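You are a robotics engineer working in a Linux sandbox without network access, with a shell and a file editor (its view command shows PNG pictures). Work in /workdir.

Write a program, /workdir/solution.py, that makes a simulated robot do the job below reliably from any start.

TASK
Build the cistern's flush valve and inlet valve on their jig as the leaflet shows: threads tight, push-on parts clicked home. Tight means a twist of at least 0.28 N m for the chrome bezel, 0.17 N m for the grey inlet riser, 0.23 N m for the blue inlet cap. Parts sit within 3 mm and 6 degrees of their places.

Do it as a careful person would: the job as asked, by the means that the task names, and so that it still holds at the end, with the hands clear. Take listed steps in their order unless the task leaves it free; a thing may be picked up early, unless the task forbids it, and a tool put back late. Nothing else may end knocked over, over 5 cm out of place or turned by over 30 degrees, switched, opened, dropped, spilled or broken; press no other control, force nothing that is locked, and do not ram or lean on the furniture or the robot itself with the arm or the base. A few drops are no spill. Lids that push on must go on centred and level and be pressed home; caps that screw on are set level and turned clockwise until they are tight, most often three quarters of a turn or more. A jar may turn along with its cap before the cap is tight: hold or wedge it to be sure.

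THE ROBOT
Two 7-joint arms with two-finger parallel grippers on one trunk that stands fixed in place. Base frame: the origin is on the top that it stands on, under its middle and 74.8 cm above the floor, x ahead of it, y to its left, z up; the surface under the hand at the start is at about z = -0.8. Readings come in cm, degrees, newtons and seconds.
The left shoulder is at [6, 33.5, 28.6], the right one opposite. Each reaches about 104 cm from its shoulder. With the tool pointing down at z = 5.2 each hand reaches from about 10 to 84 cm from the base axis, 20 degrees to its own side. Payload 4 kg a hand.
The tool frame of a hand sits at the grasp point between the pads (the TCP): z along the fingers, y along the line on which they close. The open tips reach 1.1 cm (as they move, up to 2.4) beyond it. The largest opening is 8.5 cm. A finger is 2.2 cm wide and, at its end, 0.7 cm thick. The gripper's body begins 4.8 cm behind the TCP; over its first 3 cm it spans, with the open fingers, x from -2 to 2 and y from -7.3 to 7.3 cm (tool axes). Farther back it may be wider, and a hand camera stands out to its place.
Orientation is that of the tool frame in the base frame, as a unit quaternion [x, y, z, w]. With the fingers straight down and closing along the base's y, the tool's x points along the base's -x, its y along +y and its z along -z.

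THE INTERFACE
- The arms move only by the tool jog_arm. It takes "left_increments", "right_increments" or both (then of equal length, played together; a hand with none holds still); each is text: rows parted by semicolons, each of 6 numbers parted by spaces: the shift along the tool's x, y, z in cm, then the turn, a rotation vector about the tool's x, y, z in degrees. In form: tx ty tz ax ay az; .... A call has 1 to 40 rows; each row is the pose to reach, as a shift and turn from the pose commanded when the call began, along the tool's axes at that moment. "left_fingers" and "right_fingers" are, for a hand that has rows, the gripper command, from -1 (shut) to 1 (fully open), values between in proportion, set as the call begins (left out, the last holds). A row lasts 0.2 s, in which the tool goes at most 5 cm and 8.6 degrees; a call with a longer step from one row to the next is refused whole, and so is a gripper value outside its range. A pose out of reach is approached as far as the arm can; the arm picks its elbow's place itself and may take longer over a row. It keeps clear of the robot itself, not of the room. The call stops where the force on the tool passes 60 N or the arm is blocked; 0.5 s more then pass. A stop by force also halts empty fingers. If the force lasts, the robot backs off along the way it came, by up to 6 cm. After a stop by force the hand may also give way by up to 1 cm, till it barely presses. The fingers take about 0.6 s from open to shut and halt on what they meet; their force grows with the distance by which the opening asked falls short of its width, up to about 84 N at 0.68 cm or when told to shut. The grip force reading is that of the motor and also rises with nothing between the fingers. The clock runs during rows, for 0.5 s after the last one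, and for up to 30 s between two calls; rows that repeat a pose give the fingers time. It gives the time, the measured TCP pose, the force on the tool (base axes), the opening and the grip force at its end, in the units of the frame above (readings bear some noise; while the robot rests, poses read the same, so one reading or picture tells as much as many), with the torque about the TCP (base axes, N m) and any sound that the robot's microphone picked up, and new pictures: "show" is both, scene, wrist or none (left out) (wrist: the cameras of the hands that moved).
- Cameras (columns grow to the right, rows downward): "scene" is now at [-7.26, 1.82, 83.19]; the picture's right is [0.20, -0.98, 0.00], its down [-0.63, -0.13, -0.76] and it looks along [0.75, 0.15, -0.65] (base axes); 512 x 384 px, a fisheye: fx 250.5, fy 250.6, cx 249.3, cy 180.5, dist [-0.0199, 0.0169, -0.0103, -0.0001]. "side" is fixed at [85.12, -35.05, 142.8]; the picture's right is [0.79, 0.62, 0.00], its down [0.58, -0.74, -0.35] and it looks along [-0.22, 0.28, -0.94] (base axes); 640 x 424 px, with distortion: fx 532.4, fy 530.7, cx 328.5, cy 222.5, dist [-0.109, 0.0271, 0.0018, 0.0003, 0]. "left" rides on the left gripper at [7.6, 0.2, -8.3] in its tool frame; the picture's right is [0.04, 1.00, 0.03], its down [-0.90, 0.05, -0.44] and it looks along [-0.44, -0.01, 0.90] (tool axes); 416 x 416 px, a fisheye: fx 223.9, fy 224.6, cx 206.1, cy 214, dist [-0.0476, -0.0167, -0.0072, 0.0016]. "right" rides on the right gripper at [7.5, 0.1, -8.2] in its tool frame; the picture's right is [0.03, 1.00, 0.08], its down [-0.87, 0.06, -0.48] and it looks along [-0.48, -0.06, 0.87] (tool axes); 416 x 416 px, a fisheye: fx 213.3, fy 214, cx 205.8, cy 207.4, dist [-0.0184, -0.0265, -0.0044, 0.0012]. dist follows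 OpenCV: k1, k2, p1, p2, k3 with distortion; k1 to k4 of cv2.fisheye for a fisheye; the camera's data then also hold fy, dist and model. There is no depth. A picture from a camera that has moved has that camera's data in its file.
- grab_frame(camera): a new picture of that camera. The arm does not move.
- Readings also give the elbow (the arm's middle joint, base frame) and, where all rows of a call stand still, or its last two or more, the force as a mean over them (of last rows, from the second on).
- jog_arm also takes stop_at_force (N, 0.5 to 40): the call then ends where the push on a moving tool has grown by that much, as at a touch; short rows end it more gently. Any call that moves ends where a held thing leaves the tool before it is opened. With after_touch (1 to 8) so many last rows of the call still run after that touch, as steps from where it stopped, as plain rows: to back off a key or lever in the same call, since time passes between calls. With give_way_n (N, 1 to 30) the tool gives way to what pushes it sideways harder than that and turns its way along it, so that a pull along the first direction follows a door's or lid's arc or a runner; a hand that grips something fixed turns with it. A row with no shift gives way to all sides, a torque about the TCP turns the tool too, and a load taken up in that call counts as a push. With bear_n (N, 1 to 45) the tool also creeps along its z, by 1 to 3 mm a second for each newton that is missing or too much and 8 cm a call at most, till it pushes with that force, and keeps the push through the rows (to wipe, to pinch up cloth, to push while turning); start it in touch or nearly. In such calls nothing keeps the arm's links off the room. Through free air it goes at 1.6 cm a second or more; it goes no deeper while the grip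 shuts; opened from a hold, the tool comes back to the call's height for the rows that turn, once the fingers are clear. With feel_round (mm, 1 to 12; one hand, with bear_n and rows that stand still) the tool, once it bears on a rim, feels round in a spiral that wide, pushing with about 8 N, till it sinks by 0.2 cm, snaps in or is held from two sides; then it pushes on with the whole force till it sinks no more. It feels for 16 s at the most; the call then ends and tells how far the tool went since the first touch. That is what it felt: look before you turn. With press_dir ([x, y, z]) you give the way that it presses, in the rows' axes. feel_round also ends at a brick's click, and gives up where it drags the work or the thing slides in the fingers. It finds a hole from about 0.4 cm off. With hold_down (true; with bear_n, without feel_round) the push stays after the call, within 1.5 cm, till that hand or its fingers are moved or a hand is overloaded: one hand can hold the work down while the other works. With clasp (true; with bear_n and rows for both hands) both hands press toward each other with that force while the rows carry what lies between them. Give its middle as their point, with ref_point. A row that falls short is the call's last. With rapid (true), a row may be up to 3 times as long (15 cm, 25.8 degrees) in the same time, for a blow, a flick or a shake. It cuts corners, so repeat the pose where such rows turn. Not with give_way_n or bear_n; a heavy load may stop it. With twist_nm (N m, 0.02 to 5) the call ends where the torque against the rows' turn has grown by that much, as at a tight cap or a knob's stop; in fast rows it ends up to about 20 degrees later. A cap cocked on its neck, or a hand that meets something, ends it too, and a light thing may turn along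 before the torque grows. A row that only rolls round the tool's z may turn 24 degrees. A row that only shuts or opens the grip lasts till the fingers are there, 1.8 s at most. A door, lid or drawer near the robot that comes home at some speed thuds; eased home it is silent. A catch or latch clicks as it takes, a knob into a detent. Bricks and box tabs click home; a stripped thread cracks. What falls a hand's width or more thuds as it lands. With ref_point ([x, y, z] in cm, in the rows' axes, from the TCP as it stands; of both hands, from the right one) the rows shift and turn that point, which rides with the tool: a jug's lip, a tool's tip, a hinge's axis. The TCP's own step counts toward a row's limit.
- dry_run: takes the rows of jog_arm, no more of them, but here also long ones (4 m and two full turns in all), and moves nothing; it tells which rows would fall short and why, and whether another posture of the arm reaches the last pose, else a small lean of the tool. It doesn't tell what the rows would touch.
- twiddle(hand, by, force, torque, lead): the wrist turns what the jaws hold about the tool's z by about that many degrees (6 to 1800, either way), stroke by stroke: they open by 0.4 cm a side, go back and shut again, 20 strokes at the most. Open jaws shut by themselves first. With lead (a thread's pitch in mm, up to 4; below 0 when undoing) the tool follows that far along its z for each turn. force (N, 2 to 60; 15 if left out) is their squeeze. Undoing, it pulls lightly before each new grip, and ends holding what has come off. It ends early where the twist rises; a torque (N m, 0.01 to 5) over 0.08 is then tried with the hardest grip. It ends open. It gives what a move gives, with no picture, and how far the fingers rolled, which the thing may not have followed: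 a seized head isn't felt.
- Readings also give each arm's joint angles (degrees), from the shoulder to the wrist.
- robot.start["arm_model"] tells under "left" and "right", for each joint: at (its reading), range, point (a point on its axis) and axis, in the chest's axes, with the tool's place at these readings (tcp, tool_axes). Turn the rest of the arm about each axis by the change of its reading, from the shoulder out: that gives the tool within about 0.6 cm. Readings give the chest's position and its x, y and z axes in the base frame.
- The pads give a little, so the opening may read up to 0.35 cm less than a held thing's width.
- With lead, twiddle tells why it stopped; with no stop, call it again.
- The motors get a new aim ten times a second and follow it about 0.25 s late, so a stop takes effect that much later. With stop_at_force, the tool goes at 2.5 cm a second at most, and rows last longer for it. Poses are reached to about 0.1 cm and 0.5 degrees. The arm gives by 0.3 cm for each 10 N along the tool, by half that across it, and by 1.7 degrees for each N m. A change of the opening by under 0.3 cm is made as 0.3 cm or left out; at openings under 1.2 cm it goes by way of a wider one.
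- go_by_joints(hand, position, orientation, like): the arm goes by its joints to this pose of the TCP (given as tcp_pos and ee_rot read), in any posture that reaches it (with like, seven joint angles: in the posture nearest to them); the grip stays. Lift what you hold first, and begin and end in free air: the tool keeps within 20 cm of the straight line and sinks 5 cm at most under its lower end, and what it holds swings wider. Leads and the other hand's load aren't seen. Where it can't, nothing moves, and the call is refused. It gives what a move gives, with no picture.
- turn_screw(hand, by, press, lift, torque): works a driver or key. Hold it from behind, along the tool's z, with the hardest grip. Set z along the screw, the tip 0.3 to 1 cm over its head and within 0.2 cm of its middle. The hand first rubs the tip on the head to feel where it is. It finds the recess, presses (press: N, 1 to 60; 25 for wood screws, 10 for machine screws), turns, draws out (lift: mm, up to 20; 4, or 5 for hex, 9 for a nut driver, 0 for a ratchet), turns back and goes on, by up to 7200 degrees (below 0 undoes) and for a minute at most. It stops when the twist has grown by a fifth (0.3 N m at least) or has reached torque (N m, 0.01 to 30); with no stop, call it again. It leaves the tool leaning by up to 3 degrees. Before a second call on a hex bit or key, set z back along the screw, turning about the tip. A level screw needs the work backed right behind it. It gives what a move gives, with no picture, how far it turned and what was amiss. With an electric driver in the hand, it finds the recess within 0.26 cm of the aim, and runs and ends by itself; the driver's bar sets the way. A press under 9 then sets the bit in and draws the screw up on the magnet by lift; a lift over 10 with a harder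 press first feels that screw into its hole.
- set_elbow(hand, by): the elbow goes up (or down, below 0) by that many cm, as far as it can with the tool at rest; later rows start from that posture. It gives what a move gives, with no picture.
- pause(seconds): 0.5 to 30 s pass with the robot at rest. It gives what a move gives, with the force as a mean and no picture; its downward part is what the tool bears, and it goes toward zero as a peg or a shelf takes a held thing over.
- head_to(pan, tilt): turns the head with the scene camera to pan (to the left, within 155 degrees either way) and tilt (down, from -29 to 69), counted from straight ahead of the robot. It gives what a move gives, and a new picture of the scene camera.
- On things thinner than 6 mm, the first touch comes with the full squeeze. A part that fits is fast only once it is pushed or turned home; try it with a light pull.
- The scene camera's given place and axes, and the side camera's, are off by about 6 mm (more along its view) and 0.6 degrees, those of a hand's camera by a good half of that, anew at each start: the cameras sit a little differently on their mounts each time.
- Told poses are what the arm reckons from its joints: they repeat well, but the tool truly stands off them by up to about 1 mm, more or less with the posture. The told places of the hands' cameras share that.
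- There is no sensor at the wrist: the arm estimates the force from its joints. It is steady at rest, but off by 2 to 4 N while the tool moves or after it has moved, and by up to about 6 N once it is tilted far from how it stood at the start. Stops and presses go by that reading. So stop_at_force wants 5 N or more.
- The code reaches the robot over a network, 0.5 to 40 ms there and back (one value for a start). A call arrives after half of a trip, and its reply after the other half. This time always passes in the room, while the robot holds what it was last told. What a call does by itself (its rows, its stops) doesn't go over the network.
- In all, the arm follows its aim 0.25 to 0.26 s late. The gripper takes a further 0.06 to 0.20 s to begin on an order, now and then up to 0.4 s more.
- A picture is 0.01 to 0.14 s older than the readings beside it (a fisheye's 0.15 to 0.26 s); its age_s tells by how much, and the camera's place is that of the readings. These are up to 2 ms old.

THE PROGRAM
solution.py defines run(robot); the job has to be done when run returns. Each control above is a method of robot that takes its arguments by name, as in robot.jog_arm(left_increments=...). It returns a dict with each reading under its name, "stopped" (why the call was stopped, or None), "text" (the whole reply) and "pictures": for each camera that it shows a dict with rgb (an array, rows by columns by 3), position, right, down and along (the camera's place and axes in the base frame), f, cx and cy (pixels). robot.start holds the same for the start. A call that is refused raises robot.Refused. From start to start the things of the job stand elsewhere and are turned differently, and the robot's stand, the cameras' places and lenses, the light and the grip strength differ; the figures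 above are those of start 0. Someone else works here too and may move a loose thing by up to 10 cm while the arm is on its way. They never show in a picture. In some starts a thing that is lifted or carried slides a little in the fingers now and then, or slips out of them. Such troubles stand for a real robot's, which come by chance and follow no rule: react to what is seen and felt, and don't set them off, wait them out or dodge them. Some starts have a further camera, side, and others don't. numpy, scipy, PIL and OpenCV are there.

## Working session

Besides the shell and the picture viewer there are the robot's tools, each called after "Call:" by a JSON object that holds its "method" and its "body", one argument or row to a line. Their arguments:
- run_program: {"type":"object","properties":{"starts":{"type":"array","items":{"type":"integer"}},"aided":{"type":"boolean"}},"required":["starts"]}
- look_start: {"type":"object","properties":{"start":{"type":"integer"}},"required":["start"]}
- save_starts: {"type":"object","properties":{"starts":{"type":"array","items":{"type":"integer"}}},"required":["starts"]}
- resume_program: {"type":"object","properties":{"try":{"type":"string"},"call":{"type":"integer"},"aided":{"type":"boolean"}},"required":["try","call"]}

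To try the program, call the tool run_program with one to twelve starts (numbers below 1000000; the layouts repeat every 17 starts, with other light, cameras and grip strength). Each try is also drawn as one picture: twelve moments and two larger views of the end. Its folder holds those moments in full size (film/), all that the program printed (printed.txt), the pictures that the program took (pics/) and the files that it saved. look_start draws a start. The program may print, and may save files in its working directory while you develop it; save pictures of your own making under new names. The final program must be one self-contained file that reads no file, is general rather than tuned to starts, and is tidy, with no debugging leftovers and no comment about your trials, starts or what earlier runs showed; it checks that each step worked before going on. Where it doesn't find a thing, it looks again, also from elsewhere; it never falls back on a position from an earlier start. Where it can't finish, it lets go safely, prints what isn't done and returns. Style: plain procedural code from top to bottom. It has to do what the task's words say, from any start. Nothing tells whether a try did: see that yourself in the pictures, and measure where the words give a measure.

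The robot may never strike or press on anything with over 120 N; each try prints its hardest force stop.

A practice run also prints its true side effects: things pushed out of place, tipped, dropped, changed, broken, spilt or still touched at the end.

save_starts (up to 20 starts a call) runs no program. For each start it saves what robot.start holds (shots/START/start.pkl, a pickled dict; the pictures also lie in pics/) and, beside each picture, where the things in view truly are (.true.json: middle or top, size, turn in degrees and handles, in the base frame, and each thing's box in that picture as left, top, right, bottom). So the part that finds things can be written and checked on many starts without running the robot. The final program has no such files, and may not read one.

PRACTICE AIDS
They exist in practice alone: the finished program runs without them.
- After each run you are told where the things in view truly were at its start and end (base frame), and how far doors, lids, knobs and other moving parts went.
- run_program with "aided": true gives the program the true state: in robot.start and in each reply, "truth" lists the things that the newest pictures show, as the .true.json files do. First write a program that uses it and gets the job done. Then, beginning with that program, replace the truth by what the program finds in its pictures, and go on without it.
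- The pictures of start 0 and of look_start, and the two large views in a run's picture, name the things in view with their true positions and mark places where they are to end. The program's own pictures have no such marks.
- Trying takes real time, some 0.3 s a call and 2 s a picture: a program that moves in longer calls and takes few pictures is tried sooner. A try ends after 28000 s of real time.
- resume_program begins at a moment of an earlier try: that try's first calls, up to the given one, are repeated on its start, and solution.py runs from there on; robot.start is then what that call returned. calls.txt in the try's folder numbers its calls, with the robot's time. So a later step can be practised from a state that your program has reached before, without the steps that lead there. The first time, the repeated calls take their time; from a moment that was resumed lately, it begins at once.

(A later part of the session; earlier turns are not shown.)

```bash
cd /workdir/dev; cat p7_handle.py p8_mount.py; echo ------; cat dbg.py; echo -----; cat e7.py; echo -----; cat e9.py; echo ----; cat mkres.py sv.py ed.py
```

```text
# ---------------------------------------------------------------- picking up and setting down

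def held_part(hand):
    load, (position, axes) = world["held"][hand], pose_of(hand)
    return {"foot": position + axes @ load["foot"], "axis": axes @ load["axis"]}


def holding(load, part, axes):
    """The pose nearest to these axes in which the tool has the load at the part's place."""
    axes = swing(axes @ load["axis"], part["axis"]) @ axes
    return part["foot"] - axes @ load["foot"], axes


def creep(hand, height, step=0.15):
    """Goes down to this height in small steps. Returns False as soon as the tool is held up, which takes little force."""
    while aim_of(hand)[0][2] > height + 0.01:
        reply = shift(hand, -min(step, aim_of(hand)[0][2] - height) * UP)
        if reply["stopped"] or pose_of(hand)[0][2] > aim_of(hand)[0][2] + 0.13:
            return False
    return True


def back_off(hand, height):
    """Goes straight up to this height. A touch shifts the arm's aim, so it is taken afresh from the readings."""
    shift(hand, (height - aim_of(hand)[0][2]) * UP, step=1.5)
    world["aims"][hand] = None


def lower(hand, position, axes=None, force=7.0):
    """Goes down to a pose or until something is in the way. Returns by how much it fell short."""
    glide(hand, position, axes, step=1.0, stop_at_force=force)
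    return pose_of(hand)[0][2] - position[2]


def sight(name, views):
    """The loose part's place as close views show it, starting from where it is thought to be."""
    images, screens = [likeness(view, name) for view in views], screens_for(name)
    return polish(name, rate(name, world["parts"][name], views, images, screens), views, images, screens)


def sight_load(hand, view, carried=True):
    """Measures in a picture how the load sits in the fingers. Once carried, it may have slid or turned in them."""
    load, (position, axes) = world["held"][hand], pose_of(hand)
    body, pose = body_of(load["name"]), pose_from(held_part(hand))
    pads = position + (tip_reach(load["width"]) - 0.6) * axes[:, 2]
    best = fit([view], body, pose, (0.1, 0.1, 0.02, 0.2, 0.3, 0.2, 0), frame=axes, pivot=pads)
    best_score = edge_score([view], body, best)
    for x, z, turn in itertools.product((-0.5, 0, 0.5), (0, 0.5), (-7, 0, 7)) if carried else ():
        guess = (pads + axes @ [x, 0, z] + turned(turn * axes[:, 1]) @ (pose[0] - pads),
                 turned(turn * axes[:, 1]) @ pose[1], pose[2])
        guess = fit([view], body, guess, (0.3, 0.1, 0.3, 0.5, 3, 0.5, 0), frame=axes, pivot=pads, reaches=(6, 4, 3, 2, 1.5))
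        score = 0.72 * edge_score([view], body, guess) - 0.002 * angle_between(guess[1][:, 2], pose[1][:, 2])
        if score > best_score:
            best, best_score = guess, score
    load.update(in_tool({"foot": best[0], "axis": best[1][:, 2]}, position, axes))
    return best_score


def check_grip(hand):
    load = world["held"][hand]
    firm = load["name"] in RUBBER or world["now"][hand + "_gripper_force"] > 5.0
    if not firm or abs(opening(hand) - load["width"] + 0.1) > 0.4:
        raise Trouble("the fingers do not hold the %s" % load["name"])


def pick(grip):
    """Takes a part up, after a look at it from just above."""
    hand, load = grip["hand"], dict(grip["load"])
    name = load["name"]
    set_fingers(hand, max(grip["width"], 3.5))
    travel(hand, grip["position"] + grip["rise"] * UP, grip["axes"])
    expected, part = world["parts"][name], sight(name, [look(hand)])
    if part["score"] < 0.25:
        raise Trouble("the %s is not where it was" % name)
    world["parts"][name] = part
    if np.linalg.norm(part["foot"] - expected["foot"]) > 1.0 or angle_between(part["axis"], expected["axis"]) > 12:
        raise Trouble("the %s lies otherwise than it seemed" % name)
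    position, axes = holding(load, part, grip["axes"])
    glide(hand, position + (grip["rise"] - 2.0) * UP, axes, width=grip["width"], hold=1)
    if lower(hand, position, axes) > 0.2:
        raise Trouble("something is in the fingers' way at the %s" % name)
    if name in RUBBER and part["axis"] @ axes[:, 2] < -0.999:
        creep(hand, position[2] - 0.9)
        part["foot"][2] = pose_of(hand)[0][2] - tip_reach(opening(hand))
        position[2] = part["foot"][2] + tip_reach(load["width"] - GRIPS[name][3]) - 0.06 * (name == "gasket")
        glide(hand, position, axes)
    set_fingers(hand, load["width"] - GRIPS[name][3])
    world["held"][hand] = dict(load, **in_tool(part, *pose_of(hand)))
    world["held"][hand]["foot"][1] = 0.0
    sight_load(hand, look(hand), carried=False)
    check_grip(hand)
    del world["parts"][name]
    shift(hand, grip["rise"] * UP, step=1.5)
    check_grip(hand)


def release(hand, width, rise):
    """Opens the fingers and goes up. The part is noted where it was let go."""
    name, part = world["held"][hand]["name"], held_part(hand)
    del world["held"][hand]
    world["parts"][name] = part
    set_fingers(hand, width)
    shift(hand, rise * UP, step=1.5)


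def set_down(hand, tilt):
    """Puts the load on a free spot of the bench, its axis so far from upright."""
    load = world["held"][hand]
    name = load["name"]
    down = plan_setting_down(hand, load, tilt, free_spots(name))
    if down is None:
        raise Trouble("there is no place for the %s" % name)
    place = {"foot": down["position"] + down["axes"] @ load["foot"], "axis": down["axes"] @ load["axis"]}
    travel(hand, down["position"] + down["rise"] * UP, down["axes"])
    glide(hand, down["position"] + 2.0 * UP, down["axes"], step=1.5)
    sight_load(hand, look(hand))
    check_grip(hand)
    position, axes = holding(load, place, down["axes"])
    glide(hand, position + 0.7 * UP, axes)
    lower(hand, position - 0.1 * UP, axes, 5.0)
    release(hand, down["width"], down["rise"])
    world["parts"][name] = place


def transfer(grip):
    pick(grip)
    set_down(grip["hand"], grip["tilt"])


def make_room(name):
    """Moves a loose neighbour that keeps the hands from this part."""
    here = middle_of(name, world["parts"][name])
    apart = {n: np.linalg.norm(middle_of(n, world["parts"][n]) - here) for n in loose_parts() if n != name}
    neighbours, culprits = [n for n in sorted(apart, key=apart.get)[:3] if apart[n] < 25], []
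    for neighbour in neighbours:
        part = world["parts"].pop(neighbour)
        culprits += [neighbour] * bool(plan_direct(name) or plan_transfer(name))
        world["parts"][neighbour] = part
    for neighbour in parts_on(name) + culprits + neighbours:
        grip = None if parts_on(neighbour) else plan_transfer(neighbour)
        if grip:
            return transfer(grip)
    raise Trouble("no hand can get at the %s" % name)


def put_aside(name):
    """One step toward having the part stand free. Returns whether it was the part itself that moved."""
    grip = None if parts_on(name) else plan_transfer(name)
    if grip:
        transfer(grip)
    else:
        make_room(name)
    return bool(grip)


# ---------------------------------------------------------------- mounting

def stack_on(boss):
    """The boss with all that is built on it, as a body whose origin is under the boss."""
    rings = [(0,) + ring[1:] for ring in JIG["rings"] if ring[0] == boss]
    rings += [(0, 0, low + HOMES[name][1], high + HOMES[name][1], inner, outer)
              for name in world["mounted"] if HOMES[name][0] == boss for low, high, inner, outer in RINGS[name]]
    return {"rings": rings, "boxes": []}


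def sight_home(name, view, screens):
    """Where the part's home is in this view, going by the top of the stack that it goes on."""
    boss, height = HOMES[name]
    stack = stack_on(boss)
    top = max(ring[3] for ring in stack["rings"])
    stack["rings"] = [ring for ring in stack["rings"] if ring[3] > top - 4.0]
    pose = (from_body(world["jig"], [boss, 0, 0]), np.eye(3), world["scale"])
    pose = fit([view], stack, pose, (0.15, 0.15, 0.01, 0, 0, 0, 0), screens, reaches=(5, 4, 3, 2, 1.5))
    return {"foot": from_body(pose, [0, 0, height]), "axis": UP, "score": edge_score([view], stack, pose, screens)}


def insert(hand, position, axes, entry):
    """Lowers the load into its home. Where it lands on a rim instead, it is lifted and tried a little aside."""
    offsets = [np.zeros(3)] + [0.11 * level(way) for way in (0, 180, 60, 240, 120, 300)]
    offsets += [radius * level(way) for radius in (0.21, 0.32) for way in range(0, 1800, 150)]
    glide(hand, position + (entry + 0.4) * UP, axes, step=1.5)
    for offset in offsets:
        glide(hand, np.r_[(position + axes @ offset)[:2], aim_of(hand)[0][2]])
        if all(creep(hand, position[2] + height, step) for height, step in ((entry - 0.5, 0.15), (1.0, 0.3), (-0.6, 0.15))):
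            raise Trouble("it finds no seat")
        if pose_of(hand)[0][2] < position[2] + 0.38:
            return
        back_off(hand, pose_of(hand)[0][2] + 0.2)
    raise Trouble("it does not go in")


------
import pickle, sys, time
N=[0]
def look(h, tag=None):
    tag = tag or sys._getframe(1).f_code.co_name.replace('_','')+'-'+world.get('step','')
    wait()
    r = world['robot'].grab_frame(camera=h)
    c = dict(r['pictures'][h]); c['hand'] = h; c['tag'] = tag; c['truth'] = r.get('truth')
    c['read'] = {k: v for k, v in world['now'].items() if k not in ('pictures', 'text', 'truth')}
    c['world'] = {k: v for k, v in world.items() if k not in ('robot', 'now', 'views')}
    pickle.dump(c, open('v%03d_%s.pkl' % (N[0], tag), 'wb')); N[0] += 1
    v=make_view(h,c); v['truth']={t['name']:t for t in (c['truth'] or [])}
    return v
snap=look
FULL={'gasket':'black base gasket','seat':'grey valve seat','seal':'red flush seal','tube':'white overflow tube','float':'blue float','tower':'white valve tower','bezel':'chrome bezel','ring':'teal ring button','button':'green centre button','riser':'grey inlet riser','cup':'black float cup','filter':'yellow inlet filter','diaphragm':'orange diaphragm','cap':'blue inlet cap'}
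np.set_printoptions(precision=2,suppress=True,linewidth=170)
world['aims']={}
def tail(r): return [l for l in r['text'].split('\n') if not l.startswith(('left','right','chest','head ','clock'))]
LOG=open('log.txt','w',buffering=1)
def log(*a): print(*a,file=LOG)
CALLS=[0]
_note=note
def note(r):
    world['now']=r
    fr=[]; f=sys._getframe(1)
    while f and len(fr)<5:
        fr.append(f.f_code.co_name); 
        if 'hand' in f.f_locals and len(fr)<4: world['lasthand']=f.f_locals['hand']
        f=f.f_back
    h=world.get('lasthand','left'); p,R=pose_of(h); L=world['held'].get(h)
    s=''
    if L and 'goal' in world: s='d%s'%np.round(p+R@L['foot']-world['goal'],2)
    log('   %s t%.0f %s'%('<'.join(n for n in fr if n not in('play','shift','run','<module>','w'))[:26],r['clock'],h[0]),p,s,'F',force_on(h),'Tz%.2f'%r[h+'_ft_torque'][2],'w',opening(h),r[h+'_gripper_force'],'e%s'%np.round((p-aim_of(h)[0])*100).astype(int),'STOP' if 'as much as was asked' in (r['stopped'] or '') else (r['stopped'] or '').split('hand): ')[-1][:110],('HEARD '+str(r['heard'])) if r.get('heard') else '')
    if r.get('heard'): world.setdefault('sounds',[]).append(r['heard'])
    return _note(r)
def tr(v,name,part=None):
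    t=v['truth'].get(FULL[name])
    if t: log('  TRUTH',name,t['centre'],'tilt',t.get('tilt'),'yaw',t.get('yaw'),t.get('foot_top_z',t.get('top_z')),'h%.2f'%((t['centre'][2]-length(name)/2-world['bench'])/world['scale']), ('err %s'%(part['foot']+part['axis']*length(name)/2-t['centre'])) if part else '')
_sight=sight
def sight(name,views):
    e=world['parts'][name]; p=_sight(name,views); log(' sight',name,p['foot']-e['foot'],p['axis'],'score %.2f'%p['score']); tr(views[0],name,p); return p
_sight_load=sight_load
def sight_load(hand,view,**k):
    L=world['held'][hand]; f,a=L['foot'].copy(),L['axis'].copy(); s=_sight_load(hand,view,**k)
    log(' load',L['name'],L['foot'],'moved',L['foot']-f,(L['axis']-a)*57,'score %.2f'%s); tr(view,L['name'],held_part(hand)); return s
-----
PRESS={'seat':3.8,'tower':2.1,'ring':2.5,'button':0,'cup':3.0,'filter':0.8,'diaphragm':0}
def H(hand,name):
    v=look(hand); tr(v,name); t=v['truth'].get(FULL[name])
    return ['h%.2f/%s'%((t['centre'][2]-length(name)/2-world['bench'])/world['scale'],t.get('tilt'))] if t else []
def snapped(): return world['sounds'] and 'snap' in str(world['sounds'][-1])
def mount_part(hand):
    load=world['held'][hand]; name=load['name']; down=plan_mounting(hand,load); world['sounds']=[]
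    travel(hand,down['position']+(down['rise']+1)*UP,down['axes'])
    v=look(hand); sight_load(hand,v); check_grip(hand)
    home=sight_home(name,v,[(body_of(name),pose_from(held_part(hand)))]); world['goal']=home['foot']
    log(' home',name,home['foot']-home_of(name)['foot'],home['score'])
    position,axes=holding(load,home,down['axes'])
    aim(hand,position+(entry_height(name)+0.6)*UP,axes)
    short=lower(hand,position-0.4*UP,axes,6)-0.4; wait(); o=[name,'stop %.2f'%short]
    v=look(hand); tr(v,name,held_part(hand))
    for k in range(2):
      if short>min(0.9,entry_height(name)-0.2) and name not in RUBBER:
        r=play(hand,np.zeros((3,6)),bear_n=8,feel_round=3); log(r['text'][:400]); o+=['feel %.2f'%(pose_of(hand)[0][2]-position[2])]
        short=pose_of(hand)[0][2]-position[2]
    if short>1.3: raise Trouble('stuck high '+str(o))
    if name in('bezel','riser','cap'):
        play(hand,np.zeros((6,6)),bear_n=6); part=held_part(hand); world['held'].clear()
        for k in range(2):
            r=note(world['robot'].twiddle(hand=hand,by=900,force=20,torque={'bezel':.36,'riser':.23,'cap':.30}[name],lead=3)); log(r['text'][:500]); log({k:v for k,v in r.items() if not any(w in k for w in ('left','right','chest','head','pictures','text','truth','clock','taken')) and v})
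            o+=['tw %.2f'%(pose_of(hand)[0][2]-position[2])]+H(hand,name)
    else:
        if name in PRESS and name not in RUBBER:
          for f in (10,18,26):
            if snapped(): break
            play(hand,np.zeros((6,6)),bear_n=f); o+=['b%d %.2f'%(f,pose_of(hand)[0][2]-position[2])]
        world['held'].clear()
        if name=='gasket': shift(hand,0.15*UP)
    set_fingers(hand,down['width']); top=home['foot']+length(name)*UP
    shift(hand,(max(top[2],home['foot'][2]+entry_height(name))+4.5-pose_of(hand)[0][2])*UP); o+=H(hand,name)
    if name in PRESS and not snapped():
        pw=PRESS[name]*world['scale']; set_fingers(hand,pw); z=top+tip_reach(pw)*UP; glide(hand,np.r_[z[:2],pose_of(hand)[0][2]]); lower(hand,z-0.6*UP,None,6); o+=['touch %.2f'%(pose_of(hand)[0][2]-z[2])]
        for f in (15,30,45):
            play(hand,np.zeros((6,6)),bear_n=f); o+=['p%d %.2f'%(f,pose_of(hand)[0][2]-z[2])]
            if snapped(): break
        glide(hand,np.r_[top[:2],max(top[2],home['foot'][2]+entry_height(name))+5.5]); set_fingers(hand,6); o+=H(hand,name)
    log('RESULT',*o,world['sounds']); world['parts'][name]=home_of(name); world['mounted'].append(name); del world['goal']
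def build():
    try:
        for n in loose_parts():
            while gets_hemmed_in(n): world['step']=n; put_aside(n)
        for n in HOMES:
            if n in world['mounted']: continue
            world['step']=n; log('STEP',n)
            for k in range(4):
                g=None if parts_on(n) else plan_direct(n)
                if g: break
                put_aside(n)
            pick(g); mount_part(g['hand'])
    except Trouble as e:
        print('TROUBLE',world['step'],e); log('TROUBLE',e); look(world['lasthand'])
def run(robot):
    if 'restore' in globals():
        restore(robot); return build()
    world.update(robot=robot, now=robot.start, held={}, parts={}, mounted=[], bench=-0.4, scale=0.97, mounts={h:np.zeros(6) for h in HANDS})
    world['arms']={h:measure_arm(h) for h in HANDS}
    V=survey()
    for n in SEARCH_ORDER: world['parts'][n]=search(n,V,world['jig'][0],55)
    log('SURVEY',world['mounts'],world['bench'],world['scale'],{n:round(p['score'],2) for n,p in world['parts'].items()})
    build()
-----
def run(robot):
  restore(robot); world['parts']['tower']=home_of('tower'); world['mounted'].append('tower'); del world['goal']
  for name in ('bezel','riser','cap'):
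    world['step']=name; g=plan_direct(name); pick(g); hand=g['hand']; load=world['held'][hand]
    down=plan_mounting(hand,load); q=inverse(hand,down['position'],down['axes'])
    axes=about('z',75-q[6])@down['axes']; position,axes=holding(load,home_of(name),axes)
    travel(hand,position+(down['rise']+1)*UP,axes)
    v=look(hand); sight_load(hand,v)
    home=sight_home(name,v,[(body_of(name),pose_from(held_part(hand)))]); world['goal']=home['foot']; print('\n',name,home['foot']-home_of(name)['foot'])
    position,axes=holding(load,home,axes)
    if name=='bezel':
        glide(hand,position+1.2*UP,axes); print(creep(hand,position[2]+0.4)); world['held'].clear(); r=set_fingers(hand,load['width']+0.6); print(tail(r))
        glide(hand,np.r_[home['foot'][:2],position[2]+0.1]); f=force_on(hand); r=set_fingers(hand,load['width']-1); print(tail(r),force_on(hand)-f)
    else:
        insert(hand,position+0.3*UP,axes,entry_height(name)); world['held'].clear()
    print('in at',pose_of(hand)[0]-position); tr(look(hand),name); shift(hand,-1.0*UP); T0=world['now'][hand+'_ft_torque'][2]; a=0; n=0
    while a<1100:
        d=3 if n else 50 if a<600 else 8; a+=d; p,R=aim_of(hand); q=inverse(hand,p,R)
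        if q[6]-d<-80 and not n:
            back_off(hand,pose_of(hand)[0][2]); set_fingers(hand,load['width']+0.8); p,R=aim_of(hand); q=inverse(hand,p,tool_axes(bearing(R[:,0]))); q[6]=75; go_joints(hand,q); f=force_on(hand); r=set_fingers(hand,load['width']-1); print('regrip',(force_on(hand)-f)@R,tail(r),end=' '); shift(hand,-1.0*UP); q=inverse(hand,*aim_of(hand))
        go_joints(hand,q-[0,0,0,0,0,0,d]); r=world['now']; T=r[hand+'_ft_torque'][2]-T0; lagz=turn_of(pose_of(hand)[1]@aim_of(hand)[1].T)[2]
        n+=bool(n) or T>.3 or lagz>.8
        if n or tail(r) or a%100<8: print('%d T%.2f L%.1f z%.2f'%(a,T,lagz,pose_of(hand)[0][2]-position[2]),tail(r) or '',end='|')
        if T>1.9 or lagz>5 or 'crack' in str(r.get('heard')) or n>22: break
    T=world['now'][hand+'_ft_torque'][2]; r=set_fingers(hand,load['width']+1); print('released',T-r[hand+'_ft_torque'][2]); shift(hand,6*UP); tr(look(hand),name)
    world['parts'][name]=home_of(name); world['mounted'].append(name)
----
# mkres.py RUN VIEWINDEX extra files: builds solution.py with the world as it was at that view
import sys,glob,pickle,base64,zlib
run,k=sys.argv[1],int(sys.argv[2]); F=sorted(glob.glob(f'/workdir/runs/{run}/v*.pkl')); c=pickle.load(open(F[k],'rb'))
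calls=[l.split()[0] for l in open(f'/workdir/runs/{run}/calls.txt') if 'grab_frame' in l][-len(F):]
src=''.join(open(f).read() for f in sorted(glob.glob('/workdir/dev/p[0-9]*.py')))+open('/workdir/dev/dbg.py').read()
src+='import base64,zlib\ndef restore(robot):\n    world.update(pickle.loads(zlib.decompress(base64.b64decode(%r))),robot=robot,now=robot.start)\n'%base64.b64encode(zlib.compress(pickle.dumps(c['world'])))
src+=''.join(open('/workdir/dev/'+f).read() for f in sys.argv[3:])
open('/workdir/solution.py','w').write(src); compile(src,'s','exec'); print(F[k],'call',calls[k])
# sv.py half ncols size run:pattern[:name] ...   crops round the part, with and without overlay
exec(open('/workdir/dev/off.py').read())
half,nc,size=map(int,sys.argv[1:4]); ims=[]
for a in sys.argv[4:]:
    a=a.split(':'); 
    F=raw(a[0],a[1]) if not a[1].lstrip('-').isdigit() else [raw(a[0])[int(a[1])]]
    for f in F:
        c=pickle.load(open(f,'rb')); world.update(c['world']); v=mk(c); h=c['hand']; n=a[2] if len(a)>2 else world.get('step')
        L=world['held'].get(h); P=held_part(h) if L and L['name']==n else world['parts'].get(n) or home_of(n)
        u=project(v,middle_of(n,P)[None])[0]; k=size/2/half; M=np.array([[k,0,size/2-k*u[0]],[0,k,size/2-k*u[1]]])
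        m=gam(cv2.warpAffine(v['rgb'],M,(size,size),flags=cv2.INTER_CUBIC),.6).copy()
        if os.environ.get('OV'):
            for q in seen_edges(v,body_of(n),pose_from(P),(),4.0)[1]@M[:,:2].T+M[:,2]: cv2.circle(m,(int(round(q[0])),int(round(q[1]))),1,(255,0,255),-1)
        ims.append(label(m,a[0][9:]+' '+os.path.basename(f)[1:-4]))
tile(ims,nc,'/tmp/t.png')
def sub(f,a,b,n=1):
    s=open(f).read(); assert s.count(a)>=1,(f,a[:60]); assert n!=1 or s.count(a)==1,('many',f,a[:60]); open(f,'w').write(s.replace(a,b))
def fn(f,name,new):
    import re
    s=open(f).read(); m=re.search(r'^def %s\(.*?(?=^\S|\Z)'%name,s[:],re.S|re.M); i=s.index('def %s('%name) if s.startswith('def %s('%name) else s.index('\ndef %s('%name)+1
    m=re.search(r'^\S',s[i+1:].split('\n',1)[1],re.M); j=len(s) if not m else i+1+len(s[i+1:].split('\n',1)[0])+1+m.start()
    open(f,'w').write(s[:i]+(new.strip('\n')+'\n\n\n' if new else '')+s[j:])
```

View /workdir/start0/pics/000_scene.png

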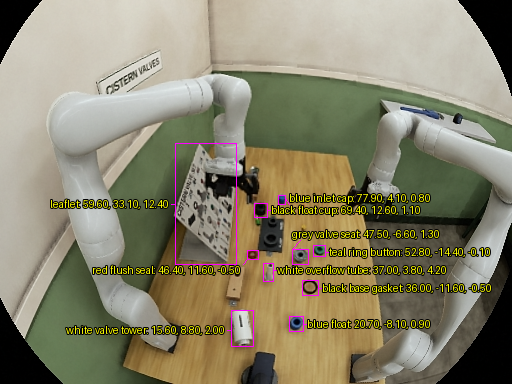

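```bash
cd /workdir; ls runs | tail -20; cat runs/024*/printed.txt | cut -c1-1500; cat dev/off.py | head -70; df -h /workdir | tail -1
```

```text
012_start1
012_start14
012_start3
012_start4
013_start1
014_start3
015_start1
015_start14
015_start3
016_start14
017_start14
018_start14
019_start1
019_start14
019_start3
020_start14
021_start3
022_start3
023_start3
024_start3

 bezel [ 0.02  0.04 -0.  ]
False
[]
[] [-0.7 -0.4  0.9]
in at [ 0.   -0.02  0.12]
100 T0.04 L0.1 z0.06 |regrip [-1.3   1.81 -2.01] [] 200 T0.15 L0.3 z0.06 |300 T0.19 L0.2 z0.02 |regrip [-0.09  0.05 -0.1 ] [] 400 T0.03 L-0.0 z0.01 |regrip [-0.25  0.81  0.3 ] [] 500 T0.09 L0.1 z-0.01 |600 T0.09 L-0.1 z-0.05 |regrip [-0.53  0.28 -0.6 ] [] 704 T0.11 L0.3 z-0.08 |regrip [-0.01 -0.22 -0.1 ] [] 800 T0.22 L0.4 z-0.09 |904 T0.01 L0.1 z-0.14 |regrip [-0.14 -0.04 -0.1 ] [] 1000 T0.05 L-0.0 z-0.21 |regrip [-0.15  0.56 -2.7 ] [] 1104 T0.02 L0.1 z-0.20 |released 0.19

 riser [ 0.    0.01 -0.  ]
in at [0.03 0.03 0.42]
100 T-0.04 L0.2 z0.37 |regrip [ 0.27 -0.47 -0.3 ] [] 200 T-0.11 L0.3 z0.33 |300 T-0.01 L0.3 z0.28 |regrip [ 0.45 -2.01  0.11] [] 400 T-0.10 L-0.2 z0.22 |regrip [-0.31  0.25 -0.2 ] [] 500 T-0.09 L0.0 z0.14 |600 T-0.03 L0.1 z0.08 |regrip [-0.06 -0.08 -0.4 ] [] 704 T0.00 L0.0 z0.02 |regrip [ 0.15 -0.13  0.1 ] [] 800 T0.08 L0.4 z-0.06 |904 T-0.08 L0.1 z-0.10 |regrip [ 0.18 -0.41  0.  ] [] 952 T1.10 L2.3 z-0.15 |955 T1.31 L2.7 z-0.15 |958 T1.30 L3.2 z-0.15 |961 T1.62 L3.2 z-0.16 |964 T1.46 L3.0 z-0.19 |967 T1.35 L2.9 z-0.20 |970 T1.14 L2.6 z-0.20 |973 T1.00 L2.3 z-0.20 |976 T0.90 L2.6 z-0.20 |979 T1.28 L2.6 z-0.20 |982 T1.34 L3.2 z-0.20 |985 T1.52 L3.1 z-0.21 |988 T1.39 L3.2 z-0.22 |991 T1.42 L2.7 z-0.23 |994 T1.32 L2.8 z-0.23 |997 T1.29 L2.7 z-0.24 |1000 T1.21 L2.8 z-0.25 |1003 T1.32 L2.9 z-0.25 |1006 T1.36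 L3.0 z-0.25 |1009 T1.33 L2.6 z-0.25 |1012 T1.26 L2.6 z-0.26 |1015 T1.25 L2.7 z-0.30 |1018 T1.40 L2.7 z-0.31 |released 1.52

 cap [ 0.05  0.08 -0.  ]
in at [ 0.04 -0.11  0.31]
100 T-0.12 L0.4 z0.26 |regrip [ 0.36 -0.67 -0.4 ] [] 200 T-0.09 L0.0 z0.24 |300 T-0.18 L0.0 z0.20 |regrip [-0.17  0.26 -0.3 ] [] 400 T-0.04 L-0.1 z0.11 |regrip [-0.16  0.12 -0.3 ] [] 500 T0.11 L0.2 z0.03 |600 T-0.01 L0.1 z-0.02 |regrip [-0.06 -0.08  0.  ] [] 704 T-0.14 L0.3 z-0.06 |regrip [ 0.23  0.59 -0.  ] [] 800 T-0.02 L0.0 z-0.14 |904 T0.03 L0.2 z-0.18 |regrip [-0.78  0.   -0.5 ] [] 1000 T-0.02 L0.3 z-0.21 |regrip [ 0.32 -0.4  -0.3 ] [] 1104 T-0.09 L0.2 z-0.26 |released -0.1
# offline helpers
import sys,types,time,os; sys.path.insert(0,'/workdir/dev')
import vt, pickle, glob, json
from vt import tile, gam, truth0
for _f in sorted(glob.glob('/workdir/dev/p[0-9]*.py')): exec(compile(open(_f).read(),_f,'exec'))
np.set_printoptions(precision=2,suppress=True,linewidth=170)
FULL={'gasket':'black base gasket','seat':'grey valve seat','seal':'red flush seal','tube':'white overflow tube','float':'blue float','tower':'white valve tower','bezel':'chrome bezel','ring':'teal ring button','button':'green centre button','riser':'grey inlet riser','cup':'black float cup','filter':'yellow inlet filter','diaphragm':'orange diaphragm','cap':'blue inlet cap'}
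SC=np.array([1.005,0.966,1.03,1.026,1.03,1.012,1.035,0.986,0.987,0.984,0.965,1.035,0.973,0.979,1.017,1.021,0.992])/1.0355
def reset():
    world.clear()
    world['robot']=types.SimpleNamespace(start=pickle.load(open('/workdir/shots/1/start.pkl','rb')))
    world['arms']={h:measure_arm(h) for h in HANDS}
    world.update(now=world['robot'].start,held={},parts={},fixtures=[],bench=-0.4,scale=0.966,mounts={h:np.zeros(6) for h in HANDS})
reset()
def mk(c):
    if isinstance(c,str): f=c; c=pickle.load(open(f,'rb')); c['file']=f
    world['now']=c['read']; v=make_view(c['hand'],c); v['rgb']=c['rgb']; v['tag']=c['tag']; v['truth']=c.get('truth'); v['raw']=c; return v
def raw(run,pat='*'): return sorted(glob.glob(f'/workdir/runs/{run}/v*_{pat}.pkl'))
def overlay(v,items,size=300,half=None,screens=(),g=0.65):
    px=[seen_edges(v,b,p,screens,2.0)[1] for b,p in items]; P=np.vstack(px)
    if not len(P): P=project(v,items[0][1][0][None]); P=np.clip(P,0,416)
    c=(P.max(0)+P.min(0))/2; half=half or (P.max(0)-P.min(0)).max()/2*1.15+6
    k=size/2/half; M=np.array([[k,0,size/2-k*c[0]],[0,k,size/2-k*c[1]]])
    m=gam(cv2.warpAffine(v['rgb'],M,(size,size),flags=cv2.INTER_CUBIC),g).copy()
    for q,col in zip(px,[(255,0,255),(0,255,0),(0,255,255),(255,255,0)]*9):
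        for u in q@M[:,:2].T+M[:,2]: cv2.circle(m,(int(round(u[0])),int(round(u[1]))),1,col,-1)
    return m
def label(m,s):
    cv2.putText(m,s,(2,12),0,0.42,(0,0,0),3); cv2.putText(m,s,(2,12),0,0.42,(255,255,0),1); return m
def circle_stats(items,body,xy=False,screens=()):
    """items: (view, pose); prints per circle the best change of radius and height"""
    circles=sorted({(x,y,z,r) for x,y,lo,hi,i,o in body['rings'] for z in (lo,hi) for r in (i,o) if r>0})
    rows={c:[] for c in circles}; sides={(x,y,lo,hi,o):[] for x,y,lo,hi,i,o in body['rings']}
    for v,pose in items:
        P,px,nr=seen_edges(v,body,pose,screens,2.0)
        if not len(P): continue
        miss,tr=nearest_edges(v,px,nr,2.5)
        pull=np.stack([((project(v,P+0.01*e)-px)*nr).sum(1)/0.01 for e in np.eye(3)],1)@pose[1]*pose[2]
        L=to_body(pose,P)
        for c in circles:
            d=L[:,:2]-c[:2]; k=(abs(np.hypot(*d.T)-c[3])<1e-4)&(abs(L[:,2]-c[2])<1e-4)
            rows[c].append(np.c_[(pull[k,:2]*unit(d[k])).sum(1),pull[k,2],pull[k,:2],miss[k],tr[k]])
        for c in sides:
            d=L[:,:2]-c[:2]; k=(abs(np.hypot(*d.T)-c[4])<1e-4)&(L[:,2]>c[2]+1e-3)&(L[:,2]<c[3]-1e-3)
            sides[c].append(miss[k]/(pull[k,:2]*unit(d[k])).sum(1))
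    for c in circles:
        A=np.vstack(rows[c]); n=4 if xy else 2
        if len(A)<15: continue
        x=np.zeros(n)
        for w in (1.5,1,.7,.7,.7):
            W=A[:,5]/(1+((A[:,4]-A[:,:n]@x)/w)**2)**2; x=np.linalg.solve((A[:,:n].T*W)@A[:,:n]+np.eye(n)*30,(A[:,:n].T*W)@A[:,4])
        print('  z%.2f r%.2f:'%(c[2],c[3]),np.round(x,2),'t%.1f'%W.mean(),end=';')
    print('  sides',[(c[4],round(float(np.median(np.concatenate(s))),2)) for c,s in sides.items() if len(np.concatenate(s))])
SURV={int(d.split('start')[1]):os.path.basename(d) for d in glob.glob('/workdir/runs/00[67]_start*')}
SURV=dict(sorted(SURV.items()))
def true_part(t,name):
    L=length(name); c=np.array(t['centre']); tilt=t.get('tilt',0) or 0
    ax=UP if tilt<5 else (-UP if tilt>170 else level(t['yaw']+90)*np.sin(np.radians(tilt))+UP*np.cos(np.radians(tilt)))
    return {'foot':c-ax*L/2,'axis':ax}
R10={i:'010_start%d'%i for i in (0,1,2,4,5,7,8,10,13,14,15,16)}
def load10(i):
    reset(); world.update(pickle.load(open(f'/workdir/dev/w{i}.pkl','rb')))
    V=[mk(f) for f in raw(R10[i])]; T=truth0(i)
    for v in V:
        for t in v['truth']: T[t['name']]=t
    return V,T
def true_bench(T):
    z=[]
    for n in ('seat','float','cup','bezel','ring','cap','diaphragm'):
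        t=T[FULL[n]]; z+=[t['foot_top_z'][0],t['foot_top_z'][1]-length(n),t['centre'][2]-length(n)/2]
/dev/vda        252G  2.6G   79G   4% /
```

```bash
cd /workdir; for r in 020_start14 021_start3 022_start3 023_start3; do echo == $r; cat runs/$r/printed.txt | cut -c1-900 | head -14; done; ls -la --time-style=full-iso runs/019_start3 | head -8; tail -2 runs/019_start3/calls.txt | cut -c1-200
```

```text
== 020_start14
u/d 1  -1  -2  -3 ( 0  0) | -1   2  -7 ( 1  1) |  0   1  -4 ( 0  0) |  0   3  -5 (-1  1) |  0   2  -6 ( 1  1) | -1  -3  -6 (-1  1) |  1   0   1 ( 1  1) | -2  -1 -14 ( 1  1) |  0   2  -4 ( 0  0) | -2  -1  -4 ( 0  0)
u/d 1 slow   2  -2  -6 ( 1  1) |  2  -2  -4 ( 0  0) |  4  -1  -8 ( 1  1) |  3  -2  -7 ( 0  0) |  2   1  -5 ( 0  0) |  6   3  -5 ( 0  0) | -2   1  -2 ( 0  0) | -3  -4  -3 ( 0  0) | -1  -2 -12 ( 1  1) | -1   3  -6 ( 0  0)
u/d 1 stop   1   1  -3 ( 0  0) |  1  -1  -4 ( 0  0) |  4  -4  -8 ( 0  0) |  3   1  -6 ( 0  0) |  5   0  -3 ( 0  0) |  2  -3  -7 ( 0  0) |  1   3  -7 ( 1  1) |  3   0  -3 ( 0  0) |  3  -1  -3 ( 1  1) |  5   2  -5 ( 0  0)
.05   4   2  -1 ( 0  0) |  5   4  -9 ( 1  1) |  5   4  -4 ( 0  0) |  3   3  -7 ( 0  0) |  3   4  -2 ( 0  0) |  4   3 -10 ( 0  0) |  3   4  -6 ( 0  0) |  3   4   0 ( 0  0) |  4   3  -5 ( 1  1) |  5   3   1 ( 0  0)
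.2   1   1  -4 ( 1  1) |  4   1 -12 ( 1  1) |  6   1   1 ( 0  0) |  4   2  -3 ( 1  1) |  6  -1  -7 ( 1  1) | -1  -1  -3 (-1  1) | -3  -3  -4 ( 1  1) | -3   2  -9 ( 1  1) | -2   0  -9 ( 1  1) | -4   0 -13 ( 1  1)
.5  -1   0   1 ( 0  0) | -2   2  -3 ( 0  0) | -1   1  -7 ( 0  0) | -3   4  -4 ( 0  0) | -5  -5  -7 ( 0  0) | -1  -2   0 ( 0  0) | -1  -3  -3 ( 0  0) | -2   2  -5 ( 0  0) | -5   4  -7 ( 1  1) | -3   3  -5 ( 0  0)
x.03   5   4  -6 ( 0  0) |  1   3  -7 ( 0  0) | -2   3  -6 ( 0  0) | -2   2  -5 ( 0  0) |  2   3  -8 ( 0  0) | -1   3  -7 ( 0  0) | -4   3  -7 ( 0  0) |  4   4  -6 ( 0  0) |  0   5  -7 (-1  1) | -3   4  -6 (-1  1)
bear   2   2 -30 ( 1  1) | -1   3 -67 ( 1  1) |  2   2 -86 ( 0  0) |  0  -1 -109 ( 1  1)
== 021_start3
{'foot': array([33.77, -2.79, 15.17]), 'axis': array([0., 0., 1.]), 'score': np.float64(0.5349421934548938)}
round [ 0.01 -0.01 -0.43] rot [ 0.2 -0.2  0. ] F [0.4 1.9 0.1] T [-0.36, 0.2, -0.09] 
side 0 [-0.15 -0.18 -0.39] rot [ 0.1 -0.1 -0.1] F [ 0.7  2.  -0.3] T [-0.37, 0.25, -0.04] []
side 1 [-0.15 -0.16 -0.41] rot [ 0.1 -0.1  0. ] F [ 0.7  1.9 -0.3] T [-0.35, 0.26, -0.04] []
side 2 [-0.26 -0.22 -0.39] rot [ 0.1 -0.1  0. ] F [ 1.   2.1 -0.7] T [-0.41, 0.32, -0.11] []
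side 3 [-0.25 -0.22 -0.38] rot [ 0.1 -0.1  0. ] F [ 1.   2.1 -0.8] T [-0.42, 0.32, -0.11] []
side 4 [-0.25 -0.28 -0.39] rot [ 0.1 -0.3  0. ] F [ 1.4  3.6 -0.4] T [-0.44, 0.26, -0.08] []
side 5 [-0.26 -0.28 -0.39] rot [ 0.1 -0.3  0. ] F [ 1.8  4.1 -0.6] T [-0.45, 0.27, -0.08] []
side 6 [-0.27 -0.28 -0.39] rot [ 0.1 -0.4  0. ] F [ 2.9  4.  -0.8] T [-0.46, 0.26, -0.11] []
side 7 [-0.27 -0.27 -0.39] rot [ 0.1 -0.4  0. ] F [ 3.   3.9 -1. ] T [-0.45, 0.26, -0.11] []
side 8 [-0.28 -0.29 -0.39] rot [ 0.2 -0.3  0.1] F [ 3.5  5.6 -0.8] T [-0.45, 0.23, -0.09] []
side 9 [-0.28 -0.29 -0.39] rot [ 0.2 -0.3  0.1] F [ 3.6  5.6 -0.8] T [-0.44, 0.24, -0.09] []
side 10 [-0.54 -0.56 -0.38] rot [ 0.1 -0.4 -0.1] F [ 1.3  3.1 -1. ] T [-0.66, 0.3, -0.05] ['heard: pop']
over [-0.02 -0.08  2.73] rot [ 0.  -0.3  0. ] F [-0.3  1.7  0.8] T [-0.56, 0.13, 0.1] 
== 022_start3
[ 46.4  19.   -1.1 100.8   0.4  60.1 149.3]
{'foot': array([33.76, -2.76, 15.42]), 'axis': array([0., 0., 1.]), 'score': np.float64(0.7151860061541955)} {'foot': array([33.8 , -2.76, 15.42]), 'axis': array([0., 0., 1.])}
in at [0.09 0.06 0.11]
20 T0.14 z0.10 [-0. -3. 14.] [  2.3 130.9] |40 T0.13 z0.09 [ 0. -5. 13.] [  6.3 112.5] |60 T-0.14 z0.07 [ 0. -4. 14.] [12.2 95.3] |80 T0.01 z0.07 [-2. -4. 14.] [16.3 77. ] |100 T-0.04 z0.08 [-2. -4. 13.] [22.3 60. ] |120 T0.04 z0.07 [-2. -4. 13.] [26.4 42.3] |140 T-0.12 z0.07 [-3. -4. 13.] [30.7 24.1] |160 T-0.10 z0.08 [-5. -3. 13.] [36.5  7.6] |180 T-0.01 z0.08 [-4. -4. 13.] [ 41.1 -10. ] |200 T0.18 z0.06 [-4. -3. 14.] [ 47.2 -26.8] |203 T0.07 z0.07 [-4. -4. 14.] [ 47.9 -29.3] |206 T-0.16 z0.06 [-3. -2. 14.] [ 48.6 -31.7] |209 T-0.02 z0.06 [-4. -3. 14.] [ 49.3 -34.2] |212 T0.07 z0.05 [-4. -2. 13.] [ 49.9 -36.7] |215 T-0.01 z0.04 [-4. -2. 13.] [ 50.8 -39.6] |218 T0.01 z0.05 [-4. -2. 13.] [ 52.2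 -41.7] |221 T0.08 z0.04 [-4. -1. 14.] [ 53.  -44.1] |224 T-0.11 z0.04 [-4. -1. 13.] [ 53.6 -46.4] |227 T-0.03 z0.03 [-4. -2. 14.] [ 54.4 -49.2] |230 T0.07 z0.02 [-6. -2. 14.] [ 55.2 -51.8] |233 T0
== 023_start3

 bezel [-0.04 -0.04 -0.  ]
True
[]
[] [-0.3  0.2  0.7]
in at [0.07 0.08 0.11]
20 T0.12 L0.2 z0.10 F9 |40 T-0.09 L0.3 z0.09 F9 |60 T0.14 L0.1 z0.09 F9 |80 T0.00 L0.3 z0.08 F8 |100 T-0.09 L-0.0 z0.08 F7 |120 T0.00 L-0.0 z0.07 F8 |140 T-0.04 L0.0 z0.06 F7 |160 T0.09 L0.0 z0.05 F5 |180 T0.10 L0.1 z0.03 F4 ['heard: pop']|200 T0.03 L0.1 z0.02 F5 |208 T-0.10 L0.3 z0.01 F6 |216 T0.05 L0.3 z0.01 F6 |224 T0.09 L0.2 z0.01 F5 |232 T-0.04 L0.3 z0.01 F6 |240 T0.06 L0.3 z-0.00 F6 |248 T0.10 L0.1 z-0.00 F5 |256 T-0.03 L0.2 z0.01 F4 |264 T-0.09 L0.0 z-0.00 F4 |272 T0.11 L0.2 z-0.01 F6 |280 T0.03 L0.1 z-0.00 F5 |288 T-0.05 L0.4 z-0.02 F5 |296 T0.01 L-0.1 z-0.01 F5 |304 T0.13 L0.4 z-0.02 F6 |312 T-0.13 L0.0 z-0.02 F5 |320 T0.05 L0.1 z-0.02 F6 |regrip 328 T-0.04 L0.4 z0.25 F12 |336 T0.08 L0.0 z0.25 F11 |344 T0.07 L0.2 z0.24 F9 |352 T0.01 L0.2 z0.24 F9 |360 T0.07 L0.1 z0.24 F9 |368 T0.04 L0.1 z0.23 F9 |376 T0.07 L0.1 z0.23 F10 |384 T0.01 L0.3 z0.23 F9 |392 T0.05 L0.1 z0.22 F9 |400 T-0

 riser [ 0.01 -0.01 -0.  ]
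in at [-0.06  0.03  0.43]
20 T-0.12 L-0.1 z0.42 F10 |40 T0.11 L-0.1 z0.41 F9 |60 T-0.10 L-0.1 z0.40 F11 |80 T-0.01 L0.1 z0.39 F11 |100 T-0.14 L0.1 z0.38 F7 |120 T0.06 L0.1 z0.38 F10 |140 T-0.08 L0.2 z0.37 F11 |160 T-0.09 L-0.2 z0.36 F10 |180 T-0.07 L0.2 z0.35 F9 |200 T-0.11 L-0.1 z0.34 F9 |208 T-0.20 L-0.1 z0.33 F9 |216 T0.08 L-0.1 z0.34 F8 |224 T-0.03 L0.1 z0.33 F7 |232 T0.08 L0.3 z0.33 F7 |240 T-0.01 L0.0 z0.33 F7 |248 T-0.04 L0.1 z0.32 F8 |256 T-0.27 L-0.1 z0.32 F9 |264 T-0.10 L0.2 z0.31 F8 |272 T-0.04 L-0.2 z0.30 F9 |280 T-0.09 L-0.2 z0.29 F9 |288 T-0.17 L0.0 z0.29 F10 |296 T-0.06 L0.1 z0.28 F9 |304 T-0.11 L-0.0 z0.28 F9 |312 T-0.04 L-0.0 z0.28 F8 |320 T-0.07 L-0.1 z0.25 F8 |regrip 328 T-0.06 L0.2 z0.41 F9 |336 T-0.06 L0.0 z0.41 F10 |344 T-0.05 L-0.1 z0.40 F10 |352 T-0.13 L0.1 z0.39 F10 |360 T-0.02 L0.0 z0.39 F10 |368 T-0.01 L0.1 z0.38 F10 |376 T-0.02 L0.1 z0.38 F10 |384 T-0.10 L0.1 z0.37 F11 |392 T-0.15 L0.2

 cap [0.   0.05 0.  ]
Traceback (most recent call last):
total 34760
drwxr-xr-x  4 agent agent    4096 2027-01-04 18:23:36.936432465 +0000 .
drwxr-xr-x 52 agent agent    4096 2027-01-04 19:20:58.156596977 +0000 ..
-rw-r--r--  1 agent agent    8239 1970-01-01 00:00:00.000000000 +0000 calls.txt
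drwxr-xr-x  2 agent agent    4096 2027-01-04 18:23:36.800432458 +0000 film
-rw-r--r--  1 agent agent 1383305 1970-01-01 00:00:00.000000000 +0000 film.png
-rw-r--r--  1 agent agent   42187 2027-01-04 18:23:21.561606630 +0000 log.txt
drwxr-xr-x  2 agent agent    4096 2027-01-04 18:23:21.987784215 +0000 pics
388 725.1 s pause
389 725.2 s grab_frame
```

```bash
cd /workdir; cat dev/e8.py; grep -h HEARD runs/0{19,21,23}*/log.txt | cut -c1-220 | head; grep -h "left the tool" runs/019*/log.txt | cut -c1-260 | head -3; grep -n "float" runs/019_start3/log.txt | cut -c1-220 | head -20
```

```text
def T(h,n):
    v=look(h); t=v['truth'][FULL[n]]; return np.array(t['centre']),t['top_z'] if 'top_z' in t else t['foot_top_z'][1]
def trial(h,n,kind,tips,sq,rel,xo=0):
    s=world['scale']; w=2*GRIPS[n][0]*s; b=world['bench']; R=world['R']
    c,_=T(h,n); world['parts'][n]['foot']=np.r_[c[:2],b]; P=sight(n,[look(h)]); f=np.r_[P['foot'][:2],b]
    op,cl,yo={'out':(w+1.2,w-sq,0),'in':(1.2,2.33*s+sq,0),'wall':(2.2,sq,2.45*s)}[kind]
    q=f+R[:,1]*yo+R[:,0]*xo+(tips+tip_reach(cl))*UP
    glide(h,q+1.5*UP,R,width=op,hold=2); aim(h,q,R); set_fingers(h,cl); z0=pose_of(h)[0][2]; wd=opening(h); f0=force_on(h)[2]
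    shift(h,3*UP,step=1); shift(h,[3,0,0],(0,0,20)); shift(h,[-3,0,0],(0,0,-20)); c1,top=T(h,n); tz=pose_of(h)[0][2]-tip_reach(wd)
    glide(h,q+rel*UP,R,step=.7,hold=1); f1=force_on(h)[2]; set_fingers(h,op); shift(h,3*UP,step=1); c2,_=T(h,n)
    print(n[:3],kind,tips,sq,rel,xo,'| tips %.2f sq %.2f F%.0f| mid-tips %.1f thick %.1f F%.0f| moved'%(z0-b-tip_reach(wd),w-wd,f0,c1[2]-tz,2*(top-c1[2]),f1),np.round((c2-c)@R,1))
    for k in range(3):
        if c2[2]<b+1.2: break
        set_fingers(h,8.5)
        play(h,[[0,0,d,0,0,0] for d in (12,12,0,0,12,12,0,0)],rapid=True); c2,_=T(h,n); print('shaken',c2)
    if c2[2]>b+1.2: raise Trouble('stuck')
def run(robot):
    restore(robot); h='left' if pose_of('left')[0][2]<20 else 'right'; p,R=pose_of(h); world['R']=tool_axes(bearing(R[:,0]))
    lower(h,p-5*UP,world['R'],6); wait(); print('touch',pose_of(h)[0][2]-tip_reach(opening(h))-world['bench'],opening(h)); world['bench']=pose_of(h)[0][2]-tip_reach(opening(h)); glide(h,p)
    for a in [('in',.06,.3,.45),('in',.06,.6,.45),('in',.06,.9,.45),('in',.15,.6,.45),('in',.25,.6,.45),('in',-.1,.6,.65),('in',.06,.6,.45,.25),('in',.06,.6,0),('in',.06,.6,-.1),('wall',.06,.7,.3),('wall',.06,.62,.3),('wall',.06,.7,.1),('wall',.06,.62,.1)]:
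        trial(h,'gasket',*a)
   mount_part<build t298 l [44.07 -7.48  7.09]  F [-13.1  14.1  44.4] Tz0.14 w 3.71 11.9  HEARD snap
   mount_part<build t547 r [44.47 -7.39 18.11]  F [-5.1 -3.9 29.5] Tz-0.17 w 2.09 3.7  HEARD snap
   set_fingers<mount_part<bui t549 r [44.1  -7.52 19.44]  F [-0.2  0.  -1.7] Tz-0.29 w 6.03 0.1  HEARD pop
   mount_part<build t835 r [44.64 -6.99 20.46]  F [-9.   2.2 44. ] Tz-0.28 w 2.52 7.5  HEARD snap
   mount_part<build t333 l [33.32 -2.87  7.59]  F [-10.1   5.9  27.4] Tz-0.01 w 2.84 5.5  HEARD snap
   mount_part<build t570 l [33.68 -2.76 13.44] d[-0.1   0.02  0.07] F [-5.6 10.3 25.2] Tz0.09 w 5.68 67.5  HEARD snap
   mount_part<build t612 r [33.94 -2.55 18.21] d[0.01 0.08 0.38] F [-0.5 -0.7  4. ] Tz0.18 w 5.28 67.4 3 (right hand): it sank and bears again, or is held from two sides; the com HEARD pop
   glide t587 l [33.23 -3.35 15.82]  F [ 1.3  3.1 -1. ] Tz-0.05 w 6.4 0.0 e[-5 -7  1]  HEARD pop
   _run_code t596 l [33.77 -2.91 18.69]  F [-2.8  5.1 26.6] Tz0.09 w 2.11 2.3 e[  4 -17 151]  HEARD snap
   go_joints<_run_code<_run_m t630 r [33.78 -2.73 18.06]  F [ 0.1 -0.8  4.7] Tz0.19 w 5.28 67.4 e[ 3  7 23]  HEARD pop
   pick<build t294 l [45.27 28.14 10.07]  F [-0.6  0.3  0. ] Tz-0.08 w 4.19 0.0 5 (left hand): the held thing left the tool; the commanded pose is now the  
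   glide<mount_part<build t299 l [44.13 -7.49  7.56]  F [-0.8 -0.6 -1.1] Tz-0.03 w 3.57 0.1 2 (left hand): the held thing left the tool; the commanded pose is now the  
77:SURVEY {'left': array([-0.17, -0.05,  0.39,  0.03,  0.29, -0.32]), 'right': array([ 0.16,  0.27, -0.34, -0.24,  0.13, -0.19])} -0.3548241117447744 0.989088575824874 {'seal': np.float64(0.85), 'ring': np.float64(0.82),
261:STEP float
267: sight float [-0.21 -0.2  -0.  ] [0. 0. 1.] score 0.65
268:  TRUTH float [58.7, 18.3, 1.5] tilt 0 yaw 134.0 [-0.3, 3.2] h0.08 err [-0.08 -0.1  -0.08]
274: load float [-0.36 -0.03  4.96] moved [-0.35 -0.03  0.47] [2.36 0.03 0.05] score 0.68
275:  TRUTH float [58.7, 18.3, 1.5] tilt 0 yaw 134.0 [-0.3, 3.2] h0.08 err [-0.23 -0.33 -0.55]
281: load float [-0.34 -0.03  4.96] moved [ 0.03 -0.   -0.  ] [-0.02 -0.   -0.  ] score 0.72
282:  TRUTH float [34.1, -3.0, 19.4] tilt 2 yaw 45.0 [17.5, 21.3] h18.17 err [-0.29  0.25 -0.54]
283: home float [-0.11  0.01  0.  ] 0.49017119051544195
288:  TRUTH float [34.0, -3.0, 16.1] tilt 2 yaw 44.0 [14.2, 17.9] h14.84 err [-0.29  0.19 -0.57]
318:  TRUTH float [33.8, -2.8, 7.7] tilt 0 yaw 38.0 [5.9, 9.5] h6.34 
319:RESULT float stop 8.07 feel 8.03 feel -0.27 h6.34/0 []
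```

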